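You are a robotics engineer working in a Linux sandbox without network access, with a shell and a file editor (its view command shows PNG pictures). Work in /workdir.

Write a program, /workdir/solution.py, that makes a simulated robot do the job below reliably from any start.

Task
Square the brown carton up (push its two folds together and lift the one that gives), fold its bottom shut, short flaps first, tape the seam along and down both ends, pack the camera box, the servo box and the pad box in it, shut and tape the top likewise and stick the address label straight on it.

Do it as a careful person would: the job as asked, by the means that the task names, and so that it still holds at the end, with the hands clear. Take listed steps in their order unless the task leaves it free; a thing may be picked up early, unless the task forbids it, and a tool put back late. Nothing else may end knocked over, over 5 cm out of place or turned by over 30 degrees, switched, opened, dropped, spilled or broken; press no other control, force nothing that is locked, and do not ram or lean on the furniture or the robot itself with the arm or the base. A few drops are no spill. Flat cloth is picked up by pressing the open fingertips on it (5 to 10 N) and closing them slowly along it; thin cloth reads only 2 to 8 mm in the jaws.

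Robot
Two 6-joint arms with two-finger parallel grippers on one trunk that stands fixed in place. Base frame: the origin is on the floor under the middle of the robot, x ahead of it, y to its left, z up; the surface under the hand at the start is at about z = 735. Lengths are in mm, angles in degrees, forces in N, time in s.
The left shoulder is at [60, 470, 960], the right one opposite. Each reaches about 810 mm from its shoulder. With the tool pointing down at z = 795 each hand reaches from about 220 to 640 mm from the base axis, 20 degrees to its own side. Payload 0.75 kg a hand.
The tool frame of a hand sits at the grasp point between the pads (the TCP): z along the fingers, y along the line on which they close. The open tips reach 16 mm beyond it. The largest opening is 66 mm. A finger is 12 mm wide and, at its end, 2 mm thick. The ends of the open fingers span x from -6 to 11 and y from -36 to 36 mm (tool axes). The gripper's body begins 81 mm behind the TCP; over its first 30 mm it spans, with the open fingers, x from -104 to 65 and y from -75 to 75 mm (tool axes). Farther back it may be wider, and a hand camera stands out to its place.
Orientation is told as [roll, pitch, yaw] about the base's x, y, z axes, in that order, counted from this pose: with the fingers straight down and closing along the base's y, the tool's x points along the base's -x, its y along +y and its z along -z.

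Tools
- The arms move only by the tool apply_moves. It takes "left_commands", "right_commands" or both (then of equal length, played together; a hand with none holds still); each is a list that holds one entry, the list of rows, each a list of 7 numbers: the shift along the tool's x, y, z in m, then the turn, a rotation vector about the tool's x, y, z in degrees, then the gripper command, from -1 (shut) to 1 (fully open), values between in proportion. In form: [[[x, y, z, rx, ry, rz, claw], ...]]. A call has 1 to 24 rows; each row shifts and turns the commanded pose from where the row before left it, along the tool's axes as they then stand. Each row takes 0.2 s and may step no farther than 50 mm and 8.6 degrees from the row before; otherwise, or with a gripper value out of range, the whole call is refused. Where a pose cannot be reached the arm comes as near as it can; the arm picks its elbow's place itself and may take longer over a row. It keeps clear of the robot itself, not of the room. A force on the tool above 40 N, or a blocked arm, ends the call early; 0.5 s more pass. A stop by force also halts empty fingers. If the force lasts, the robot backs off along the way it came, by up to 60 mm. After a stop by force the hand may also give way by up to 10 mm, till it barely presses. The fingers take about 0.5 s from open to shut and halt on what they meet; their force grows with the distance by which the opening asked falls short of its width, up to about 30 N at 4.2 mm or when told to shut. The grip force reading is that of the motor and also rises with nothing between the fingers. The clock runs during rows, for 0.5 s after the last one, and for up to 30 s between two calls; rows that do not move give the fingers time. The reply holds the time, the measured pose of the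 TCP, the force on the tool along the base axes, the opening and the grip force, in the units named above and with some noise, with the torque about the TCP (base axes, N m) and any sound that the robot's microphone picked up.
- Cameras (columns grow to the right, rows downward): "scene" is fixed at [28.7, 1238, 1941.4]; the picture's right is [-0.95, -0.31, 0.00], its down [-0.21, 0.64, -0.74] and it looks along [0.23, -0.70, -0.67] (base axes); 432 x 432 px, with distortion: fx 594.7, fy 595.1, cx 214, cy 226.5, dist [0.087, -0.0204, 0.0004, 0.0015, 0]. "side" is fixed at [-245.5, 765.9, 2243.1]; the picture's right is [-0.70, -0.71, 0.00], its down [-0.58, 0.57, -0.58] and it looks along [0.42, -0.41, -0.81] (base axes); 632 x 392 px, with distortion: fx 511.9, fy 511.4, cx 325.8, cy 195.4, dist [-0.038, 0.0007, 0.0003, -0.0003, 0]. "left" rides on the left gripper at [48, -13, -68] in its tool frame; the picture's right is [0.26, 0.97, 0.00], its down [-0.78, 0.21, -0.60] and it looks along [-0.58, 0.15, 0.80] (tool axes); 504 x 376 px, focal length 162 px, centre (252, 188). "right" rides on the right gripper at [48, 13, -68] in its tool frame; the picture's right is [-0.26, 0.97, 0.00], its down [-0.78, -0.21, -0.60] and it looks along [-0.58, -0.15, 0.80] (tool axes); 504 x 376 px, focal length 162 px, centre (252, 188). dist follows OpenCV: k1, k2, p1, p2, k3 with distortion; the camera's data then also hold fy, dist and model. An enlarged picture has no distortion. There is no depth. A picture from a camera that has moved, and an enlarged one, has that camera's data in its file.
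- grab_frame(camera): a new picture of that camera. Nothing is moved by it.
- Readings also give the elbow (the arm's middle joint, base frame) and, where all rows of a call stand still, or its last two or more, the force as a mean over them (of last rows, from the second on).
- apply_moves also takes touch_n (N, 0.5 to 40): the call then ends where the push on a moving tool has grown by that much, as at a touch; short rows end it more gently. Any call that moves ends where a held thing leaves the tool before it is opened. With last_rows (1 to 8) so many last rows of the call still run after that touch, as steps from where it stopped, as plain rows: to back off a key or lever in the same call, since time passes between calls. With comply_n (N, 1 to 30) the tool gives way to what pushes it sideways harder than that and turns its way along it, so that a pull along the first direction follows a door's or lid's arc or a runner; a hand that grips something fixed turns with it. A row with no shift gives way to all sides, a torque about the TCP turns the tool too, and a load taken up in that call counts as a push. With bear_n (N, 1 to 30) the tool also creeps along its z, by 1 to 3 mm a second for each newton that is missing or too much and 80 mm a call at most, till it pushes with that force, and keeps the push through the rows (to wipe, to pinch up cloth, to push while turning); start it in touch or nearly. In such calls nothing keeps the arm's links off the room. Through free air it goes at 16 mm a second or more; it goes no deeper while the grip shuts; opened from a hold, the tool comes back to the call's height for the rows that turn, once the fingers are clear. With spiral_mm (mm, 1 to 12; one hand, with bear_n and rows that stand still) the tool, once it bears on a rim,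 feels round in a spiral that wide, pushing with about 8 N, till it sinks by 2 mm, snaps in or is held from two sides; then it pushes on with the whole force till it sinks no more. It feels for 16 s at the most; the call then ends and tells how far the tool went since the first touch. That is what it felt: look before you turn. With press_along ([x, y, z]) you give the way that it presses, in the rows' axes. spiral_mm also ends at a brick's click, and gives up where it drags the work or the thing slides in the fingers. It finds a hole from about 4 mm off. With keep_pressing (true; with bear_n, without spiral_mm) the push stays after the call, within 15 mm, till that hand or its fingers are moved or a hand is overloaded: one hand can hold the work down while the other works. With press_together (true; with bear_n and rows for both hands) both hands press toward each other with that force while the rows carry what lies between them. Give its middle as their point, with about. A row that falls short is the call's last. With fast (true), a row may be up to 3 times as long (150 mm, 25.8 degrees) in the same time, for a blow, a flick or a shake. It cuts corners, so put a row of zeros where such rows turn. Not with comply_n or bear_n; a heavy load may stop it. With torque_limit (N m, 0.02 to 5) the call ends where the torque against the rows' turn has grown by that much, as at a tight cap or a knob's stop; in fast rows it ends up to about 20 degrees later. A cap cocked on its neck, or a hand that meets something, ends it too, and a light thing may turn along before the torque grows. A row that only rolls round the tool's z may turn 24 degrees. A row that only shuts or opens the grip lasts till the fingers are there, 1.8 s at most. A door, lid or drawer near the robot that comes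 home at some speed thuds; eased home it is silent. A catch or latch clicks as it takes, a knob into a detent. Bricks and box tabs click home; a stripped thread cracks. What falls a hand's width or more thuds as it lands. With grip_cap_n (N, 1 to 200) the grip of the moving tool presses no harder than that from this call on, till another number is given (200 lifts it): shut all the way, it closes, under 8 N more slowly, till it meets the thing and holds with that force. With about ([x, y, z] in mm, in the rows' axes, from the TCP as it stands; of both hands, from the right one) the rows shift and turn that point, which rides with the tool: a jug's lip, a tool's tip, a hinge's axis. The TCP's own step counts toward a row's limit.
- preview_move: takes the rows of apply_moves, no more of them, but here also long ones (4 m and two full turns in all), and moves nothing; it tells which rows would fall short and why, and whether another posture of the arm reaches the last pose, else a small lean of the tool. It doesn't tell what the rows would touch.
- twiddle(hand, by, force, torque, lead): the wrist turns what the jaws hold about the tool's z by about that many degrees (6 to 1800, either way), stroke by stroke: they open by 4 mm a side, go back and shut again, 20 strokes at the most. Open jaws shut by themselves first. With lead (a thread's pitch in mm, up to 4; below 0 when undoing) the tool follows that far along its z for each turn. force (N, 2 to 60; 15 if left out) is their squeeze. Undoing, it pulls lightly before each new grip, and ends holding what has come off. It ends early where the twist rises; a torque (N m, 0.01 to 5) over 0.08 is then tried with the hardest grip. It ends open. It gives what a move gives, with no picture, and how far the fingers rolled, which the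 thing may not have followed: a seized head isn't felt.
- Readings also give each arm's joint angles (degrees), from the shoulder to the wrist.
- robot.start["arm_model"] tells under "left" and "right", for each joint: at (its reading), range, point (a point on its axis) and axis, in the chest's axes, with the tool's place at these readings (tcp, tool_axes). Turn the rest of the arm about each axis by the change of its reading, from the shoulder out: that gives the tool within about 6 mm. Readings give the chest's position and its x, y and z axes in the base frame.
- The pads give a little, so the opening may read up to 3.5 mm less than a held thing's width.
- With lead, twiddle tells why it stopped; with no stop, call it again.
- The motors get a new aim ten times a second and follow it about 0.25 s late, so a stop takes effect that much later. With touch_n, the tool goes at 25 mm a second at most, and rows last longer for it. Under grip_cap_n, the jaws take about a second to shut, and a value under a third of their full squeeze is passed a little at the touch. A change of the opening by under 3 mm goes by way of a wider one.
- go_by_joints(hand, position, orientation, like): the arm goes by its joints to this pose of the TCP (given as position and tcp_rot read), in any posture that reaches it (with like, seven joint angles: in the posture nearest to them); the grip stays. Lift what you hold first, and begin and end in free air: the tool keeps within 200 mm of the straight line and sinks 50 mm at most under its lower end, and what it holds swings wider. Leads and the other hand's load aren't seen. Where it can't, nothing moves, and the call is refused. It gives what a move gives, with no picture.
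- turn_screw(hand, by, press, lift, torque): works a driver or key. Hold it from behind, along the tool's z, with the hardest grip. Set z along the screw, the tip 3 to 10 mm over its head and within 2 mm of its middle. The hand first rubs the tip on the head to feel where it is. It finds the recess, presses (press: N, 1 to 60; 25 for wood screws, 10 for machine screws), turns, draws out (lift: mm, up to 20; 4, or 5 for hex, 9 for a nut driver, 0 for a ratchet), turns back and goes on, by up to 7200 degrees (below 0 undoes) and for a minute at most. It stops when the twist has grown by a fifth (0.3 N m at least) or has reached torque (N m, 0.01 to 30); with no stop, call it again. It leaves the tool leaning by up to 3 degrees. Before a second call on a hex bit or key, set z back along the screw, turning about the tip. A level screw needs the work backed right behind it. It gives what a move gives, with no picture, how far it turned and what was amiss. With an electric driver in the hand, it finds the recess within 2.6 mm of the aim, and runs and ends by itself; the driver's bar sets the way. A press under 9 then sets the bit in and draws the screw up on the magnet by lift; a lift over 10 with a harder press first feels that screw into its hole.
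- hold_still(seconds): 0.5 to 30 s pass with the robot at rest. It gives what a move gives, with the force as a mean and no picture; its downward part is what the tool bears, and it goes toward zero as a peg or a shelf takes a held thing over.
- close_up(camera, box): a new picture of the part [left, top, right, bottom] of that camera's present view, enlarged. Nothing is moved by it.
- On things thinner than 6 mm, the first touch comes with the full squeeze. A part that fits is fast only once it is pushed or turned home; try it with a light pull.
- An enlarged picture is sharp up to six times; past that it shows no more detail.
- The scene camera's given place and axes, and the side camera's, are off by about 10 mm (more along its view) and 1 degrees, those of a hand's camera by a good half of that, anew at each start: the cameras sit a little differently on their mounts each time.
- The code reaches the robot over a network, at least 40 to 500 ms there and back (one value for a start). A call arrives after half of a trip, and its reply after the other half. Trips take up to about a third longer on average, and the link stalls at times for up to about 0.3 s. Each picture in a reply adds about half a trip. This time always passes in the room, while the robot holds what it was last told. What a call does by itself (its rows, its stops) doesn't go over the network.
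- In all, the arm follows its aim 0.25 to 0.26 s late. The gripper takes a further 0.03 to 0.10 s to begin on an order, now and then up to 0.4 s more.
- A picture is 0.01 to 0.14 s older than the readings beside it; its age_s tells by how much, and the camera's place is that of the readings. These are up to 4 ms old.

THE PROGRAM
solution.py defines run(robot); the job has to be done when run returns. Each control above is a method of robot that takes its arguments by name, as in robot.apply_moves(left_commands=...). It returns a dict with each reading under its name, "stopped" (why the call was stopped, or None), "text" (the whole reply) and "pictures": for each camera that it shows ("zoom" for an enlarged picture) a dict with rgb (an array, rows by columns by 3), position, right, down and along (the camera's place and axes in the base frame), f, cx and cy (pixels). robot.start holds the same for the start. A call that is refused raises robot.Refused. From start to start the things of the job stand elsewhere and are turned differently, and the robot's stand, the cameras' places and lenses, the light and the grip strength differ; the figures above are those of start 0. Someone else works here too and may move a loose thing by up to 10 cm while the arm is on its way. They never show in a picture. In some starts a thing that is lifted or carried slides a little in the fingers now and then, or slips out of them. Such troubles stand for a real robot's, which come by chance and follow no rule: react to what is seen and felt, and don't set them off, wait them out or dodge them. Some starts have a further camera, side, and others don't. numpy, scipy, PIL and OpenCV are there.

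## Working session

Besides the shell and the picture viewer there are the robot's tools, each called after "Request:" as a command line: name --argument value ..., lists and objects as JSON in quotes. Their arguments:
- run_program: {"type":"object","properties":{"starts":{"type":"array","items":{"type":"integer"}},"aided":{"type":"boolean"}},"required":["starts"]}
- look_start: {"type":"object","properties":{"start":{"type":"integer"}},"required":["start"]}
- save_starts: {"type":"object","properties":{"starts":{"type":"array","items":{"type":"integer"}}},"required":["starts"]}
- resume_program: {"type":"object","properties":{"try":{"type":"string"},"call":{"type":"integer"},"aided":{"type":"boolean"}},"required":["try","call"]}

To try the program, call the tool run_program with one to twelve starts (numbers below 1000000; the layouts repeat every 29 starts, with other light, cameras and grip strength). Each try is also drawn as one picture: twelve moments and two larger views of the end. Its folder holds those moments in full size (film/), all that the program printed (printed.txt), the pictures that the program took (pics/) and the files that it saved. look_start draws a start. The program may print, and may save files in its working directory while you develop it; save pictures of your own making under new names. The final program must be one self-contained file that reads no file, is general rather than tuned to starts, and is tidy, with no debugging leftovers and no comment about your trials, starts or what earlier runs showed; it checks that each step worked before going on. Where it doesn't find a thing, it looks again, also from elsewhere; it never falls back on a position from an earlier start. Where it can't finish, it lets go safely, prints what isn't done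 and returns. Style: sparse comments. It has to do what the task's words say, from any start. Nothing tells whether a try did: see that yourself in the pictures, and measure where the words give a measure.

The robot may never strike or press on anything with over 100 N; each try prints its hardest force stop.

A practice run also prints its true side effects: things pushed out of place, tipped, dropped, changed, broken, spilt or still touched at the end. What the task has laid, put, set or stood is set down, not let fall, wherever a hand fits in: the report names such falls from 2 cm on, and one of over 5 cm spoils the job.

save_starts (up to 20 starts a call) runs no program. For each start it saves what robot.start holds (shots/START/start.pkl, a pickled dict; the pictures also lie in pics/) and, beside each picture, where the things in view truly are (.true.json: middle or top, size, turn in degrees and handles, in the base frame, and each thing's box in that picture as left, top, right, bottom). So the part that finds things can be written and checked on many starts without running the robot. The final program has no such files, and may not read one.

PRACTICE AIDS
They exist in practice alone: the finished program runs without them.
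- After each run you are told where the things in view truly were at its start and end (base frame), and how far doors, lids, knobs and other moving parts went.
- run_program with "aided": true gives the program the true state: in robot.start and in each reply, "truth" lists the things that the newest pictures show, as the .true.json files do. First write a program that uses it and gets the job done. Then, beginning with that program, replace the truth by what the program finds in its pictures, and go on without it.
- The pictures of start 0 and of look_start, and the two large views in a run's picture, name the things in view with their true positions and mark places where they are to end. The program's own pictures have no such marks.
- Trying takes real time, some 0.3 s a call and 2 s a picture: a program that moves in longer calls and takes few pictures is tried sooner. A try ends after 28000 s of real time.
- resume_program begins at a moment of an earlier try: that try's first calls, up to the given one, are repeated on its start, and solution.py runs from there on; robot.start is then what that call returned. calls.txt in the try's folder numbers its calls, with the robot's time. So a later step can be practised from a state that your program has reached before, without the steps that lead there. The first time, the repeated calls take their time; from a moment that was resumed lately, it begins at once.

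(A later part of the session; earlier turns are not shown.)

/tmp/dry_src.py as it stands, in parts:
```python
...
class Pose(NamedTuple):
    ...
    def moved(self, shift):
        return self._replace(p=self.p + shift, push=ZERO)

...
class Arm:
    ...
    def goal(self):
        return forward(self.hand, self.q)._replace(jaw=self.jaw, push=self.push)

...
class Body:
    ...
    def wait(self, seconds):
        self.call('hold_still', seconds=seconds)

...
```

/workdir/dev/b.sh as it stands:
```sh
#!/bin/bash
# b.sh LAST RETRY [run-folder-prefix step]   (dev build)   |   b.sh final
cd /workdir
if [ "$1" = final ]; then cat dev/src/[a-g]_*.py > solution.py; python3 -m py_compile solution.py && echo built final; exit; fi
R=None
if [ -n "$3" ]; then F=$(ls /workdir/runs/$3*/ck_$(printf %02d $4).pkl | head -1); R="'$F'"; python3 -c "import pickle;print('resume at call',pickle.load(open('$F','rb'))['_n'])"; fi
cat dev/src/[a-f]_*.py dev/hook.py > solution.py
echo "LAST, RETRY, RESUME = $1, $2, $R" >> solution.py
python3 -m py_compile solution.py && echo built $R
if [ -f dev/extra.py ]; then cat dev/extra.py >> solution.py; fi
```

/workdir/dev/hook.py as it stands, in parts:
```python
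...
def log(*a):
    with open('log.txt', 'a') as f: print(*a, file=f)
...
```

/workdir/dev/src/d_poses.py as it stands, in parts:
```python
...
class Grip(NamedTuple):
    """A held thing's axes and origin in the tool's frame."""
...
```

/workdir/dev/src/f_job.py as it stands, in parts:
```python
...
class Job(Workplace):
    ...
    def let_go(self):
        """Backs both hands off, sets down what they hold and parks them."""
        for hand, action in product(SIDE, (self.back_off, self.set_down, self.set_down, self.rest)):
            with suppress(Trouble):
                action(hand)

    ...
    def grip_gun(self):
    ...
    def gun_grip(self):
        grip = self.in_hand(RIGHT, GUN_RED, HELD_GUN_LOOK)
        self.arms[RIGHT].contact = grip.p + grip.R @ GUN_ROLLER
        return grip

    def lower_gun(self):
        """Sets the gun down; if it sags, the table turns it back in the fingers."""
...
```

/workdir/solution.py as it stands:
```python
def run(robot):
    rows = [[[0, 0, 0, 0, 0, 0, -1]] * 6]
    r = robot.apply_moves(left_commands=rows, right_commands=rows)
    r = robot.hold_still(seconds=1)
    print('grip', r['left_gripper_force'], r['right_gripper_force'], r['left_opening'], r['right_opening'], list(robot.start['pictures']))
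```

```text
truly, at the start (base frame, mm): camera box middle [476.0, 330.0, 752.0], turned 91.0 degrees; brown carton inside top [440.0, 25.0, 813.0], turned -90.0 degrees; servo box middle [335.0, 312.0, 755.0], turned 173.0 degrees; pad box middle [542.0, 334.0, 751.0], turned 94.0 degrees; address label middle [453.0, -485.0, 810.0], turned -90.0 degrees; brown carton back bottom flap middle [396.0, -125.0, 746.0], turned to 0.0 degrees (shut 90.0, open 0.0); brown carton right bottom flap middle [400.0, -160.0, 739.0], turned to -0.0 degrees (shut 90.0, open 0.0); brown carton front bottom flap middle [396.0, 25.0, 737.0], turned to 0.0 degrees (shut 90.0, open 0.0); brown carton back wall middle [485.0, -125.0, 746.0], turned to 178.0 degrees (shut 90.0, open 0.0); brown carton left bottom flap middle [400.0, 60.0, 743.0], turned to 0.0 degrees (shut 90.0, open 0.0); brown carton right wall middle [485.0, -160.0, 739.0], turned to 2.0 degrees (shut 90.0, open 0.0); brown carton left wall middle [485.0, 60.0, 743.0], turned to 2.0 degrees (shut 90.0, open 0.0); brown carton back top flap middle [574.0, -125.0, 746.0], turned to 0.0 degrees (shut 90.0, open 0.0); brown carton right top flap middle [570.0, -160.0, 739.0], turned to -0.0 degrees (shut 90.0, open 0.0); brown carton front top flap middle [574.0, 25.0, 737.0], turned to 0.0 degrees (shut 90.0, open 0.0); brown carton left top flap middle [570.0, 60.0, 743.0], turned to 0.0 degrees (shut 90.0, open 0.0)
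truly, at the end (base frame, mm): camera box middle [476.0, 330.0, 752.0], turned 91.0 degrees; brown carton inside top [440.0, 25.0, 813.0], turned -90.0 degrees; servo box middle [335.0, 312.0, 755.0], turned 173.0 degrees; pad box middle [542.0, 334.0, 751.0], turned 94.0 degrees; address label middle [453.0, -485.0, 810.0], turned -90.0 degrees; brown carton back bottom flap middle [396.0, -125.0, 746.0], turned to 0.0 degrees (shut 90.0, open 0.0); brown carton right bottom flap middle [400.0, -160.0, 739.0], turned to -0.0 degrees (shut 90.0, open 0.0); brown carton front bottom flap middle [396.0, 25.0, 737.0], turned to 0.0 degrees (shut 90.0, open 0.0); brown carton back wall middle [485.0, -125.0, 746.0], turned to 178.0 degrees (shut 90.0, open 0.0); brown carton left bottom flap middle [400.0, 60.0, 743.0], turned to 0.0 degrees (shut 90.0, open 0.0); brown carton right wall middle [485.0, -160.0, 739.0], turned to 2.0 degrees (shut 90.0, open 0.0); brown carton left wall middle [485.0, 60.0, 743.0], turned to 2.0 degrees (shut 90.0, open 0.0); brown carton back top flap middle [574.0, -125.0, 746.0], turned to 0.0 degrees (shut 90.0, open 0.0); brown carton right top flap middle [570.0, -160.0, 739.0], turned to -0.0 degrees (shut 90.0, open 0.0); brown carton front top flap middle [574.0, 25.0, 737.0], turned to 0.0 degrees (shut 90.0, open 0.0); brown carton left top flap middle [570.0, 60.0, 743.0], turned to 0.0 degrees (shut 90.0, open 0.0)
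truly, parts that move: brown carton back bottom flap turns from 90 (shut) to 0 (open) degrees: 0 at the start, 0 to 0 on the way, 0 at the end; brown carton right bottom flap turns from 90 (shut) to 0 (open) degrees: -0 at the start, -0 to -0 on the way, -0 at the end; brown carton front bottom flap turns from 90 (shut) to 0 (open) degrees: 0 at the start, 0 to 0 on the way, 0 at the end; brown carton back wall turns from 90 (shut) to 0 (open) degrees: 178 at the start, 178 to 178 on the way, 178 at the end; brown carton left bottom flap turns from 90 (shut) to 0 (open) degrees: 0 at the start, 0 to 0 on the way, 0 at the end; brown carton right wall turns from 90 (shut) to 0 (open) degrees: 2 at the start, 2 to 2 on the way, 2 at the end; brown carton left wall turns from 90 (shut) to 0 (open) degrees: 2 at the start, 2 to 2 on the way, 2 at the end; brown carton back top flap turns from 90 (shut) to 0 (open) degrees: 0 at the start, 0 to 0 on the way, 0 at the end
grip 25.1 25.7 0.0 0.0 ['scene', 'right', 'left', 'side']

start 18: the program ran to its end; ended at 4 s after 2 calls; force stops 0; side effects: none; picture: runs/095_start18/film.png
truly, at the start (base frame, mm): brown carton middle [366.0, 144.0, 737.0], turned -91.0 degrees; camera box middle [472.0, 407.0, 752.0], turned 83.0 degrees; brown carton inside top [321.0, 145.0, 813.0], turned -91.0 degrees; servo box middle [302.0, 359.0, 755.0], turned 93.0 degrees; pad box middle [557.0, 158.0, 751.0], turned -107.0 degrees; address label middle [407.0, -371.0, 810.0], turned -110.0 degrees; brown carton back bottom flap middle [274.0, -4.0, 746.0], turned to 0.0 degrees (shut 90.0, open 0.0); brown carton back wall middle [363.0, -6.0, 746.0], turned to 178.0 degrees (shut 90.0, open 0.0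); brown carton back top flap middle [452.0, -7.0, 746.0], turned to 0.0 degrees (shut 90.0, open 0.0); brown carton front bottom flap middle [277.0, 146.0, 737.0], turned to 0.0 degrees (shut 90.0, open 0.0); brown carton left bottom flap middle [281.0, 181.0, 743.0], turned to 0.0 degrees (shut 90.0, open 0.0); brown carton left wall middle [366.0, 179.0, 743.0], turned to 2.0 degrees (shut 90.0, open 0.0); brown carton left top flap middle [451.0, 178.0, 743.0], turned to 0.0 degrees (shut 90.0, open 0.0); brown carton front top flap middle [454.0, 143.0, 737.0], turned to 0.0 degrees (shut 90.0, open 0.0); ball of twine middle [435.0, 620.0, 770.0], turned -90.0 degrees; red tape gun middle [514.0, -201.0, 764.0], turned 5.0 degrees
truly, at the end (base frame, mm): brown carton middle [366.0, 144.0, 737.0], turned -91.0 degrees; camera box middle [472.0, 407.0, 752.0], turned 83.0 degrees; brown carton inside top [321.0, 145.0, 813.0], turned -91.0 degrees; servo box middle [302.0, 359.0, 755.0], turned 93.0 degrees; pad box middle [557.0, 158.0, 751.0], turned -107.0 degrees; address label middle [407.0, -371.0, 810.0], turned -110.0 degrees; brown carton back bottom flap middle [274.0, -4.0, 746.0], turned to 0.0 degrees (shut 90.0, open 0.0); brown carton back wall middle [363.0, -6.0, 746.0], turned to 178.0 degrees (shut 90.0, open 0.0); brown carton back top flap middle [452.0, -7.0, 746.0], turned to 0.0 degrees (shut 90.0, open 0.0); brown carton front bottom flap middle [277.0, 146.0, 737.0], turned to 0.0 degrees (shut 90.0, open 0.0); brown carton left bottom flap middle [281.0, 181.0, 743.0], turned to 0.0 degrees (shut 90.0, open 0.0); brown carton left wall middle [366.0, 179.0, 743.0], turned to 2.0 degrees (shut 90.0, open 0.0); brown carton left top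 flap middle [451.0, 178.0, 743.0], turned to 0.0 degrees (shut 90.0, open 0.0); brown carton front top flap middle [454.0, 143.0, 737.0], turned to 0.0 degrees (shut 90.0, open 0.0); ball of twine middle [435.0, 620.0, 770.0], turned -90.0 degrees; red tape gun middle [514.0, -201.0, 764.0], turned 5.0 degrees
truly, parts that move: brown carton back bottom flap turns from 90 (shut) to 0 (open) degrees: 0 at the start, 0 to 0 on the way, 0 at the end; brown carton back wall turns from 90 (shut) to 0 (open) degrees: 178 at the start, 178 to 178 on the way, 178 at the end; brown carton back top flap turns from 90 (shut) to 0 (open) degrees: 0 at the start, 0 to 0 on the way, 0 at the end; brown carton front bottom flap turns from 90 (shut) to 0 (open) degrees: 0 at the start, 0 to 0 on the way, 0 at the end; brown carton left bottom flap turns from 90 (shut) to 0 (open) degrees: 0 at the start, 0 to 0 on the way, 0 at the end; brown carton left wall turns from 90 (shut) to 0 (open) degrees: 2 at the start, 2 to 2 on the way, 2 at the end; brown carton left top flap turns from 90 (shut) to 0 (open) degrees: 0 at the start, 0 to 0 on the way, 0 at the end; brown carton front top flap turns from 90 (shut) to 0 (open) degrees: 0 at the start, 0 to 0 on the way, 0 at the end
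grip 21.3 21.3 0.0 0.1 ['scene', 'right', 'left', 'side']

start 34: the program ran to its end; ended at 4 s after 2 calls; force stops 0; side effects: none; picture: runs/095_start34/film.png
truly, at the start (base frame, mm): camera box middle [372.0, 333.0, 752.0], turned 22.0 degrees; brown carton inside top [312.0, 86.0, 813.0], turned -62.0 degrees; servo box middle [490.0, 302.0, 755.0], turned -31.0 degrees; pad box middle [570.0, 131.0, 751.0], turned 144.0 degrees; address label middle [333.0, -451.0, 810.0], turned -81.0 degrees; brown carton back bottom flap middle [343.0, -67.0, 746.0], turned to 0.0 degrees (shut 90.0, open 0.0); brown carton right bottom flap middle [363.0, -97.0, 739.0], turned to -0.0 degrees (shut 90.0, open 0.0); ball of twine middle [435.0, 520.0, 770.0], turned -90.0 degrees; brown carton back wall middle [422.0, -26.0, 746.0], turned to 178.0 degrees (shut 90.0, open 0.0); brown carton left top flap middle [411.0, 177.0, 743.0], turned to 0.0 degrees (shut 90.0, open 0.0); brown carton right wall middle [438.0, -57.0, 739.0], turned to 2.0 degrees (shut 90.0, open 0.0); brown carton front top flap middle [431.0, 148.0, 737.0], turned to 0.0 degrees (shut 90.0, open 0.0); brown carton front bottom flap middle [273.0, 65.0, 737.0], turned to 0.0 degrees (shut 90.0, open 0.0); red tape gun middle [458.0, -257.0, 764.0], turned 7.0 degrees; brown carton back top flap middle [500.0, 15.0, 746.0], turned to 0.0 degrees (shut 90.0, open 0.0); brown carton right top flap middle [513.0, -18.0, 739.0], turned to -0.0 degrees (shut 90.0, open 0.0)
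truly, at the end (base frame, mm): camera box middle [372.0, 333.0, 752.0], turned 22.0 degrees; brown carton inside top [312.0, 86.0, 813.0], turned -62.0 degrees; servo box middle [490.0, 302.0, 755.0], turned -31.0 degrees; pad box middle [570.0, 131.0, 751.0], turned 144.0 degrees; address label middle [333.0, -451.0, 810.0], turned -81.0 degrees; brown carton back bottom flap middle [343.0, -67.0, 746.0], turned to 0.0 degrees (shut 90.0, open 0.0); brown carton right bottom flap middle [363.0, -97.0, 739.0], turned to -0.0 degrees (shut 90.0, open 0.0); ball of twine middle [435.0, 520.0, 770.0], turned -90.0 degrees; brown carton back wall middle [422.0, -26.0, 746.0], turned to 178.0 degrees (shut 90.0, open 0.0); brown carton left top flap middle [411.0, 177.0, 743.0], turned to 0.0 degrees (shut 90.0, open 0.0); brown carton right wall middle [438.0, -57.0, 739.0], turned to 2.0 degrees (shut 90.0, open 0.0); brown carton front top flap middle [431.0, 148.0, 737.0], turned to 0.0 degrees (shut 90.0, open 0.0); brown carton front bottom flap middle [273.0, 65.0, 737.0], turned to 0.0 degrees (shut 90.0, open 0.0); red tape gun middle [458.0, -257.0, 764.0], turned 7.0 degrees; brown carton back top flap middle [500.0, 15.0, 746.0], turned to 0.0 degrees (shut 90.0, open 0.0); brown carton right top flap middle [513.0, -18.0, 739.0], turned to -0.0 degrees (shut 90.0, open 0.0)
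truly, parts that move: brown carton back bottom flap turns from 90 (shut) to 0 (open) degrees: 0 at the start, 0 to 0 on the way, 0 at the end; brown carton right bottom flap turns from 90 (shut) to 0 (open) degrees: -0 at the start, -0 to -0 on the way, -0 at the end; brown carton back wall turns from 90 (shut) to 0 (open) degrees: 178 at the start, 178 to 178 on the way, 178 at the end; brown carton left top flap turns from 90 (shut) to 0 (open) degrees: 0 at the start, 0 to 0 on the way, 0 at the end; brown carton right wall turns from 90 (shut) to 0 (open) degrees: 2 at the start, 2 to 2 on the way, 2 at the end; brown carton front top flap turns from 90 (shut) to 0 (open) degrees: 0 at the start, 0 to 0 on the way, 0 at the end; brown carton front bottom flap turns from 90 (shut) to 0 (open) degrees: 0 at the start, 0 to 0 on the way, 0 at the end; brown carton back top flap turns from 90 (shut) to 0 (open) degrees: 0 at the start, 0 to 0 on the way, 0 at the end
grip 25.9 25.8 0.1 0.0 ['scene', 'right', 'left', 'side']
```

```bash
cd /workdir; grep grip runs/095_*/printed.txt
```

```text
runs/095_start0/printed.txt:grip 22.9 20.9 0.0 0.2 ['scene', 'right', 'left', 'side']
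runs/095_start11/printed.txt:grip 25.9 26.1 0.0 0.0 ['scene', 'right', 'left', 'side']
runs/095_start13/printed.txt:grip 16.0 15.6 0.0 0.1 ['scene', 'right', 'left', 'side']
runs/095_start14/printed.txt:grip 23.9 23.5 0.0 0.0 ['scene', 'right', 'left', 'side']
runs/095_start15/printed.txt:grip 17.5 18.3 0.2 0.0 ['scene', 'right', 'left', 'side']
runs/095_start17/printed.txt:grip 25.1 25.7 0.0 0.0 ['scene', 'right', 'left', 'side']
runs/095_start18/printed.txt:grip 21.3 21.3 0.0 0.1 ['scene', 'right', 'left', 'side']
runs/095_start3/printed.txt:grip 24.9 26.1 0.0 0.0 ['scene', 'right', 'left', 'side']
runs/095_start34/printed.txt:grip 25.9 25.8 0.1 0.0 ['scene', 'right', 'left', 'side']
runs/095_start5/printed.txt:grip 16.7 15.7 0.0 0.0 ['scene', 'right', 'left', 'side']
runs/095_start6/printed.txt:grip 25.5 26.2 0.2 0.1 ['scene', 'right', 'left', 'side']
runs/095_start7/printed.txt:grip 25.5 24.9 0.0 0.1 ['scene', 'right', 'left', 'side']
```

```bash
cd /workdir && cat > dev/extra.py <<'E'
def experiment(self):
    global GUN_GRIPPED
    self.gun_rest = self.places['tape gun']
    for x, z in (-35, 0), (-35, -6), (-35, -11), (-29, -11), (-29, -6), (-24, -11), (-24, -6), (-29, 0):
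        GUN_GRIPPED = Grip(GUN_IN_HAND, -GUN_IN_HAND @ vec(x, -16.5, z))
        log('#### grip', x, z)
        try:
            self.grip_gun()
            self.go(self.arms[RIGHT].goal.moved(180 * EZ))
            self.gun_grip()
            self.wait(3)
            self.gun_grip()
            self.lower_gun()
        except Trouble as e:
            log('TROUBLE', e); self.let_go()
_steps = Job.steps
Job.steps = lambda self: _steps(self)[:1] + [('exp', lambda: experiment(self))]
E
dev/b.sh 1 0
```

```text
built None
```

Request:
run_program --starts '[5,15]' --aided true

```text
start 5: the program ran to its end; ended at 284 s after 216 calls; force stops 0; side effects: none; picture: runs/096_start5/film.png
truly, at the start (base frame, mm): brown carton middle [352.0, 107.0, 737.0], turned -62.0 degrees; camera box middle [372.0, 333.0, 752.0], turned 22.0 degrees; brown carton inside top [312.0, 86.0, 813.0], turned -62.0 degrees; servo box middle [490.0, 302.0, 755.0], turned -31.0 degrees; pad box middle [570.0, 131.0, 751.0], turned 144.0 degrees; address label middle [333.0, -451.0, 810.0], turned -81.0 degrees; brown carton back bottom flap middle [343.0, -67.0, 746.0], turned to 0.0 degrees (shut 90.0, open 0.0); brown carton right bottom flap middle [363.0, -97.0, 739.0], turned to -0.0 degrees (shut 90.0, open 0.0); brown carton back wall middle [422.0, -26.0, 746.0], turned to 178.0 degrees (shut 90.0, open 0.0); brown carton right wall middle [438.0, -57.0, 739.0], turned to 2.0 degrees (shut 90.0, open 0.0); brown carton left top flap middle [411.0, 177.0, 743.0], turned to 0.0 degrees (shut 90.0, open 0.0); brown carton left wall middle [336.0, 138.0, 743.0], turned to 2.0 degrees (shut 90.0, open 0.0); brown carton front top flap middle [431.0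, 148.0, 737.0], turned to 0.0 degrees (shut 90.0, open 0.0); brown carton front bottom flap middle [273.0, 65.0, 737.0], turned to 0.0 degrees (shut 90.0, open 0.0); brown carton back top flap middle [500.0, 15.0, 746.0], turned to 0.0 degrees (shut 90.0, open 0.0); brown carton right top flap middle [513.0, -18.0, 739.0], turned to -0.0 degrees (shut 90.0, open 0.0)
truly, at the end (base frame, mm): brown carton middle [352.0, 107.0, 737.0], turned -62.0 degrees; camera box middle [372.0, 333.0, 752.0], turned 22.0 degrees; brown carton inside top [312.0, 86.0, 813.0], turned -62.0 degrees; servo box middle [490.0, 302.0, 755.0], turned -31.0 degrees; pad box middle [570.0, 131.0, 751.0], turned 144.0 degrees; address label middle [333.0, -451.0, 810.0], turned -81.0 degrees; red tape gun middle [461.0, -254.0, 764.0], turned 7.0 degrees; label feeder middle [365.0, -446.0, 772.0], turned -81.0 degrees; brown carton right bottom flap middle [363.0, -97.0, 739.0], turned to -0.0 degrees (shut 90.0, open 0.0); brown carton right wall middle [438.0, -57.0, 739.0], turned to 2.0 degrees (shut 90.0, open 0.0); brown carton back bottom flap middle [343.0, -67.0, 746.0], turned to 0.0 degrees (shut 90.0, open 0.0); brown carton back wall middle [422.0, -26.0, 746.0], turned to 178.0 degrees (shut 90.0, open 0.0); brown carton right top flap middle [513.0, -18.0, 739.0], turned to -0.0 degrees (shut 90.0, open 0.0); ball of twine middle [435.0, 520.0, 770.0], turned -90.0 degrees; brown carton left top flap middle [411.0, 177.0, 743.0], turned to 0.0 degrees (shut 90.0, open 0.0); brown carton back top flap middle [500.0, 15.0, 746.0], turned to 0.0 degrees (shut 90.0, open 0.0)
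truly, parts that move: brown carton back bottom flap turns from 90 (shut) to 0 (open) degrees: 0 at the start, 0 to 0 on the way, 0 at the end; brown carton right bottom flap turns from 90 (shut) to 0 (open) degrees: -0 at the start, -0 to -0 on the way, -0 at the end; brown carton back wall turns from 90 (shut) to 0 (open) degrees: 178 at the start, 178 to 178 on the way, 178 at the end; brown carton right wall turns from 90 (shut) to 0 (open) degrees: 2 at the start, 2 to 2 on the way, 2 at the end; brown carton left top flap turns from 90 (shut) to 0 (open) degrees: 0 at the start, 0 to 0 on the way, 0 at the end; brown carton left wall turns from 90 (shut) to 0 (open) degrees: 2 at the start, 2 to 2 on the way, 2 at the end; brown carton front top flap turns from 90 (shut) to 0 (open) degrees: 0 at the start, 0 to 0 on the way, 0 at the end; brown carton front bottom flap turns from 90 (shut) to 0 (open) degrees: 0 at the start, 0 to 0 on the way, 0 at the end

start 15: the program ran to its end; ended at 263 s after 219 calls; force stops 2, the hardest at 42 N; side effects: none; picture: runs/096_start15/film.png
truly, at the start (base frame, mm): brown carton middle [442.0, 54.0, 737.0], turned -91.0 degrees; camera box middle [585.0, 235.0, 752.0], turned 91.0 degrees; brown carton inside top [397.0, 55.0, 813.0], turned -91.0 degrees; servo box middle [364.0, 265.0, 755.0], turned 50.0 degrees; pad box middle [496.0, 361.0, 751.0], turned 129.0 degrees; address label middle [392.0, -458.0, 810.0], turned -81.0 degrees; brown carton back bottom flap middle [350.0, -94.0, 746.0], turned to 0.0 degrees (shut 90.0, open 0.0); brown carton right bottom flap middle [353.0, -129.0, 739.0], turned to -0.0 degrees (shut 90.0, open 0.0); brown carton back wall middle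 [439.0, -96.0, 746.0], turned to 178.0 degrees (shut 90.0, open 0.0); brown carton right wall middle [438.0, -131.0, 739.0], turned to 2.0 degrees (shut 90.0, open 0.0); brown carton front bottom flap middle [353.0, 56.0, 737.0], turned to 0.0 degrees (shut 90.0, open 0.0); brown carton back top flap middle [528.0, -98.0, 746.0], turned to 0.0 degrees (shut 90.0, open 0.0); brown carton left bottom flap middle [358.0, 91.0, 743.0], turned to 0.0 degrees (shut 90.0, open 0.0); brown carton left wall middle [443.0, 89.0, 743.0], turned to 2.0 degrees (shut 90.0, open 0.0); brown carton front top flap middle [531.0, 52.0, 737.0], turned to 0.0 degrees (shut 90.0, open 0.0); brown carton left top flap middle [528.0, 87.0, 743.0], turned to 0.0 degrees (shut 90.0, open 0.0)
truly, at the end (base frame, mm): brown carton middle [442.0, 54.0, 737.0], turned -91.0 degrees; camera box middle [585.0, 235.0, 752.0], turned 91.0 degrees; brown carton inside top [397.0, 55.0, 813.0], turned -91.0 degrees; servo box middle [364.0, 265.0, 755.0], turned 50.0 degrees; pad box middle [496.0, 361.0, 751.0], turned 129.0 degrees; address label middle [392.0, -458.0, 810.0], turned -81.0 degrees; red tape gun middle [563.0, -267.0, 764.0], turned -4.0 degrees; brown carton right top flap middle [523.0, -133.0, 739.0], turned to -0.0 degrees (shut 90.0, open 0.0); label feeder middle [424.0, -453.0, 772.0], turned -81.0 degrees; brown carton right wall middle [438.0, -131.0, 739.0], turned to 2.0 degrees (shut 90.0, open 0.0); brown carton back top flap middle [528.0, -98.0, 746.0], turned to 0.0 degrees (shut 90.0, open 0.0); brown carton back wall middle [439.0, -96.0, 746.0], turned to 178.0 degrees (shut 90.0, open 0.0); brown carton right bottom flap middle [353.0, -129.0, 739.0], turned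 to -0.0 degrees (shut 90.0, open 0.0); brown carton back bottom flap middle [350.0, -94.0, 746.0], turned to 0.0 degrees (shut 90.0, open 0.0); second hole punch lever middle [835.0, -372.0, 793.0], turned to -0.0 degrees (shut 0.0, open 16.0); ball of twine middle [485.0, 520.0, 770.0], turned -90.0 degrees
truly, parts that move: brown carton back bottom flap turns from 90 (shut) to 0 (open) degrees: 0 at the start, 0 to 0 on the way, 0 at the end; brown carton right bottom flap turns from 90 (shut) to 0 (open) degrees: -0 at the start, -0 to -0 on the way, -0 at the end; brown carton back wall turns from 90 (shut) to 0 (open) degrees: 178 at the start, 178 to 178 on the way, 178 at the end; brown carton right wall turns from 90 (shut) to 0 (open) degrees: 2 at the start, 2 to 2 on the way, 2 at the end; brown carton front bottom flap turns from 90 (shut) to 0 (open) degrees: 0 at the start, 0 to 0 on the way, 0 at the end; brown carton back top flap turns from 90 (shut) to 0 (open) degrees: 0 at the start, 0 to 0 on the way, 0 at the end; brown carton left bottom flap turns from 90 (shut) to 0 (open) degrees: 0 at the start, 0 to 0 on the way, 0 at the end; brown carton left wall turns from 90 (shut) to 0 (open) degrees: 2 at the start, 2 to 2 on the way, 2 at the end
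```

```bash
cd /workdir && for s in 5 15; do W=150 dev/L 096_start$s 1 1 a | grep -v "^     fit" | grep -E "####|in_hand|TROUBLE|STOP|o2[0-9]\.[0-9]" | awk '/####/{n=0} /  \. /{n++; if(n>1) next} {print}' | cut -c1-110; done
```

```text
#### grip -35 0
  . 90 99s a  r [ 423 -277  764] e[-0.4 -0.3 -1.2] r0.2 F[2 0 9] o22.0   
   in_hand tape gun sag 53.7 [ 34.8 -16.5  30.1] force 22.1 [[0.46], [0.43], [0.52], [0.77], [0.96], [0.96]]
   in_hand tape gun sag 53.7 [ 34.8 -16.5  30.1] force 21.7 [[0.94], [0.6], [0.92], [0.54], [0.13], [0.09]]
#### grip -35 -6
  . 107 124s a  r [ 425 -273  758] e[-0.1  0.4 -0.1] r0.2 F[ 2  1 10] o21.9   
   in_hand tape gun sag 50.9 [ 39.6 -16.5  25.2] force 22.0 [[0.5], [0.56], [0.53], [0.79], [0.93], [0.93]]
   in_hand tape gun sag 50.9 [ 39.6 -16.5  25.2] force 22.5 [[0.98], [0.61], [0.98], [0.51], [0.12], [0.08]]
#### grip -35 -11
  . 124 148s a  r [ 425 -277  753] e[ 0.9 -0.7  0.9] r0.4 F[-1  0 11] o22.0   
   in_hand tape gun sag 31.8 [ 42.1 -16.5   8.7] force 22.5 [[0.61], [1.0], [0.63], [1.0], [1.0], [1.0]]
   in_hand tape gun sag 50.8 [ 41.3 -16.5  23.3] force 22.0 [[0.75], [0.9], [0.72], [0.93], [0.5], [0.33]]
#### grip -29 -11
  . 140 172s a  r [ 434 -275  753] e[ 0.6 -0.9  0.8] r0.2 F[-3  1 11] o21.9   
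   in_hand tape gun sag 31.1 [ 41.8 -16.5   8.3] force 23.4 [[0.57], [1.0], [0.54], [1.0], [1.0], [1.0]]
   in_hand tape gun sag 50.5 [ 41.3 -16.5  23.6] force 22.0 [[0.78], [0.95], [0.75], [0.9], [0.5], [0.29]]
#### grip -29 -6
  . 156 195s a  r [ 433 -275  758] e[-0.1 -0.2 -1.5] r0.2 F[-4 -1  3] o22.0   
   in_hand tape gun sag 50.9 [ 40.5 -16.5  23.3] force 22.4 [[0.48], [0.49], [0.45], [0.8], [0.8], [0.93]]
   in_hand tape gun sag 50.6 [ 40.7 -16.5  21.7] force 21.9 [[0.95], [0.52], [0.9], [0.51], [0.12], [0.09]]
#### grip -24 -11
  . 172 219s a  r [ 440 -274  753] e[-0.3 -1.   0.9] r0.1 F[-5 -3  9] o22.2   
   in_hand tape gun sag 34.0 [ 42.2 -16.5   9.8] force 22.0 [[0.49], [0.55], [0.45], [1.0], [1.0], [1.0]]
   in_hand tape gun sag 50.8 [ 41.2 -16.5  23. ] force 22.0 [[0.8], [0.95], [0.78], [0.93], [0.44], [0.33]]
#### grip -24 -6
  . 188 242s a  r [ 440 -276  758] e[-0.8 -0.9 -2.4] r0.4 F[0 0 6] o21.9   
   in_hand tape gun sag 51.2 [ 41.1 -16.5  23. ] force 21.6 [[0.44], [0.43], [0.43], [0.72], [0.75], [0.93]]
   in_hand tape gun sag 50.0 [ 41.5 -16.5  24. ] force 21.1 [[0.93], [0.68], [0.98], [0.5], [0.09], [0.09]]
#### grip -29 0
  . 204 266s a  r [ 432 -275  764] e[-0.8  0.3 -1.5] r0.2 F[0 0 9] o21.8   
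   in_hand tape gun sag 13.5 [ 36.2 -16.5   4.7] force 22.1 [[0.9], [0.92], [0.51], [0.92], [0.66], [0.16]]
   in_hand tape gun sag 51.7 [ 33.4 -16.5  30.2] force 22.0 [[0.52], [0.75], [0.5], [0.96], [0.96], [0.96]]
#### grip -35 0
  . 94 104s a  r [ 511 -282  764] e[ 0.4 -0.2 -0.7] r0.5 F[1 0 7] o21.9   
   in_hand tape gun sag 6.5 [ 34.2 -16.5   4.1] force 22.8 [[0.92], [0.91], [0.91], [0.91], [0.26], [0.18]]
   in_hand tape gun sag 6.5 [ 34.2 -16.5   4.1] force 22.8 [[0.93], [0.93], [0.93], [0.56], [0.28], [0.23]]
#### grip -35 -6
  . 110 123s a  r [ 514 -282  758] e[-0.6 -0.9 -1.4] r0.4 F[ 2  2 10] o22.0   
   in_hand tape gun sag 46.2 [ 41.1 -16.5  22.2] force 23.1 [[0.49], [0.48], [0.42], [0.78], [0.94], [0.94]]
   in_hand tape gun sag 46.2 [ 41.1 -16.5  22.2] force 22.8 [[0.94], [0.94], [0.94], [0.66], [0.29], [0.08]]
#### grip -35 -11
  . 126 146s a  r [ 515 -280  753] e[-2.   0.   0.9] r0.5 F[-3 -2  6] o21.9   
   in_hand tape gun sag 9.9 [ 41.4 -16.5  -4.9] force 22.8 [[0.82], [0.84], [0.49], [0.82], [0.41], [0.2]]
   in_hand tape gun sag 23.5 [ 44.6 -16.5   6.5] force 23.3 [[0.98], [1.0], [0.98], [1.0], [1.0], [0.14]]
#### grip -29 -11
  . 142 166s a  r [ 523 -283  753] e[0.2 0.8 0.6] r0.4 F[-3 -1  9] o22.0   
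   in_hand tape gun sag 3.6 [ 35.2 -16.5  -8.1] force 22.9 [[0.94], [0.93], [0.91], [0.91], [0.2], [0.13]]
   in_hand tape gun sag 7.1 [ 37.2 -16.5  -4.5] force 23.0 [[0.91], [0.89], [0.91], [0.93], [0.28], [0.14]]
#### grip -29 -6
  . 158 185s a  r [ 519 -281  758] e[-1.4  0.5 -3. ] r0.3 F[-3 -1  6] o21.8   
   in_hand tape gun sag 16.8 [ 39.8 -16.5   2.3] force 23.5 [[0.86], [0.86], [0.49], [0.97], [0.94], [0.21]]
   in_hand tape gun sag 23.5 [ 40.7 -16.5   7.2] force 22.7 [[0.96], [0.98], [0.92], [0.98], [0.55], [0.1]]
#### grip -24 -11
  . 173 204s a  r [ 524 -282  753] e[14.   5.5 49.1] r4.6 F[-1 -2  4] o40.1  STOP stopped in row 3 (right hand
TROUBLE stopped in row 3 (right hand): the force on the tool passed its limit at 42 N (the readings are from a
#### grip -24 -6
  . 191 225s a  r [ 541 -274  758] e[14.6  7.2 44.2] r4.9 F[-1  0  4] o39.8  STOP stopped in row 3 (right hand
TROUBLE stopped in row 3 (right hand): the force on the tool passed its limit at 42 N (the readings are from a
#### grip -29 0
  . 210 245s a  r [ 553 -266  764] e[-0.8  0.5 -1.3] r0.4 F[1 1 5] o21.8   
   in_hand tape gun sag -0.0 [ 33.3 -16.5  -1.7] force 23.2 [[0.44], [0.39], [0.45], [0.48], [0.5], [0.49]]
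   in_hand tape gun sag 48.3 [ 25.  -16.5  38. ] force 22.8 [[0.45], [0.4], [0.46], [0.5], [0.54], [0.59]]
```

```bash
cd /workdir; ls; ls dev dev/src; wc -l dev/src/*; cat dev/b.sh; cat dev/extra.py | head -50
```

```text
__pycache__
dev
pics
runs
shots
solution.py
start0
dev:
L
an1.py
an2.py
an3.py
an4.py
an5.py
an6.py
an7.py
b.sh
bot.py
ck.py
draw.py
dry.py
dry2.py
e1.py
e2.py
e3.py
e4.py
e5.py
extra.py
eye.py
feas.py
fitk.py
fitk2.py
gmap.py
gun1.py
hook.py
inh.py
job.py
jt.py
kin.py
lay.py
lg.sh
lib0.py
maps.py
mk.sh
mont.py
ortho.py
src
src_bak_1300
sub.py
t1.py
vis0.py
wrap.py

dev/src:
a_geometry.py
b_vision.py
c_motion.py
d_poses.py
e_plan.py
f_job.py
g_run.py
  237 dev/src/a_geometry.py
  359 dev/src/b_vision.py
  210 dev/src/c_motion.py
  294 dev/src/d_poses.py
  108 dev/src/e_plan.py
  797 dev/src/f_job.py
   10 dev/src/g_run.py
 2015 total
#!/bin/bash
# b.sh LAST RETRY [run-folder-prefix step]   (dev build)   |   b.sh final
cd /workdir
if [ "$1" = final ]; then cat dev/src/[a-g]_*.py > solution.py; python3 -m py_compile solution.py && echo built final; exit; fi
R=None
if [ -n "$3" ]; then F=$(ls /workdir/runs/$3*/ck_$(printf %02d $4).pkl | head -1); R="'$F'"; python3 -c "import pickle;print('resume at call',pickle.load(open('$F','rb'))['_n'])"; fi
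cat dev/src/[a-f]_*.py dev/hook.py > solution.py
echo "LAST, RETRY, RESUME = $1, $2, $R" >> solution.py
python3 -m py_compile solution.py && echo built $R
if [ -f dev/extra.py ]; then cat dev/extra.py >> solution.py; fi
def experiment(self):
    global GUN_GRIPPED
    self.gun_rest = self.places['tape gun']
    for x, z in (-35, 0), (-35, -6), (-35, -11), (-29, -11), (-29, -6), (-24, -11), (-24, -6), (-29, 0):
        GUN_GRIPPED = Grip(GUN_IN_HAND, -GUN_IN_HAND @ vec(x, -16.5, z))
        log('#### grip', x, z)
        try:
            self.grip_gun()
            self.go(self.arms[RIGHT].goal.moved(180 * EZ))
            self.gun_grip()
            self.wait(3)
            self.gun_grip()
            self.lower_gun()
        except Trouble as e:
            log('TROUBLE', e); self.let_go()
_steps = Job.steps
Job.steps = lambda self: _steps(self)[:1] + [('exp', lambda: experiment(self))]
```

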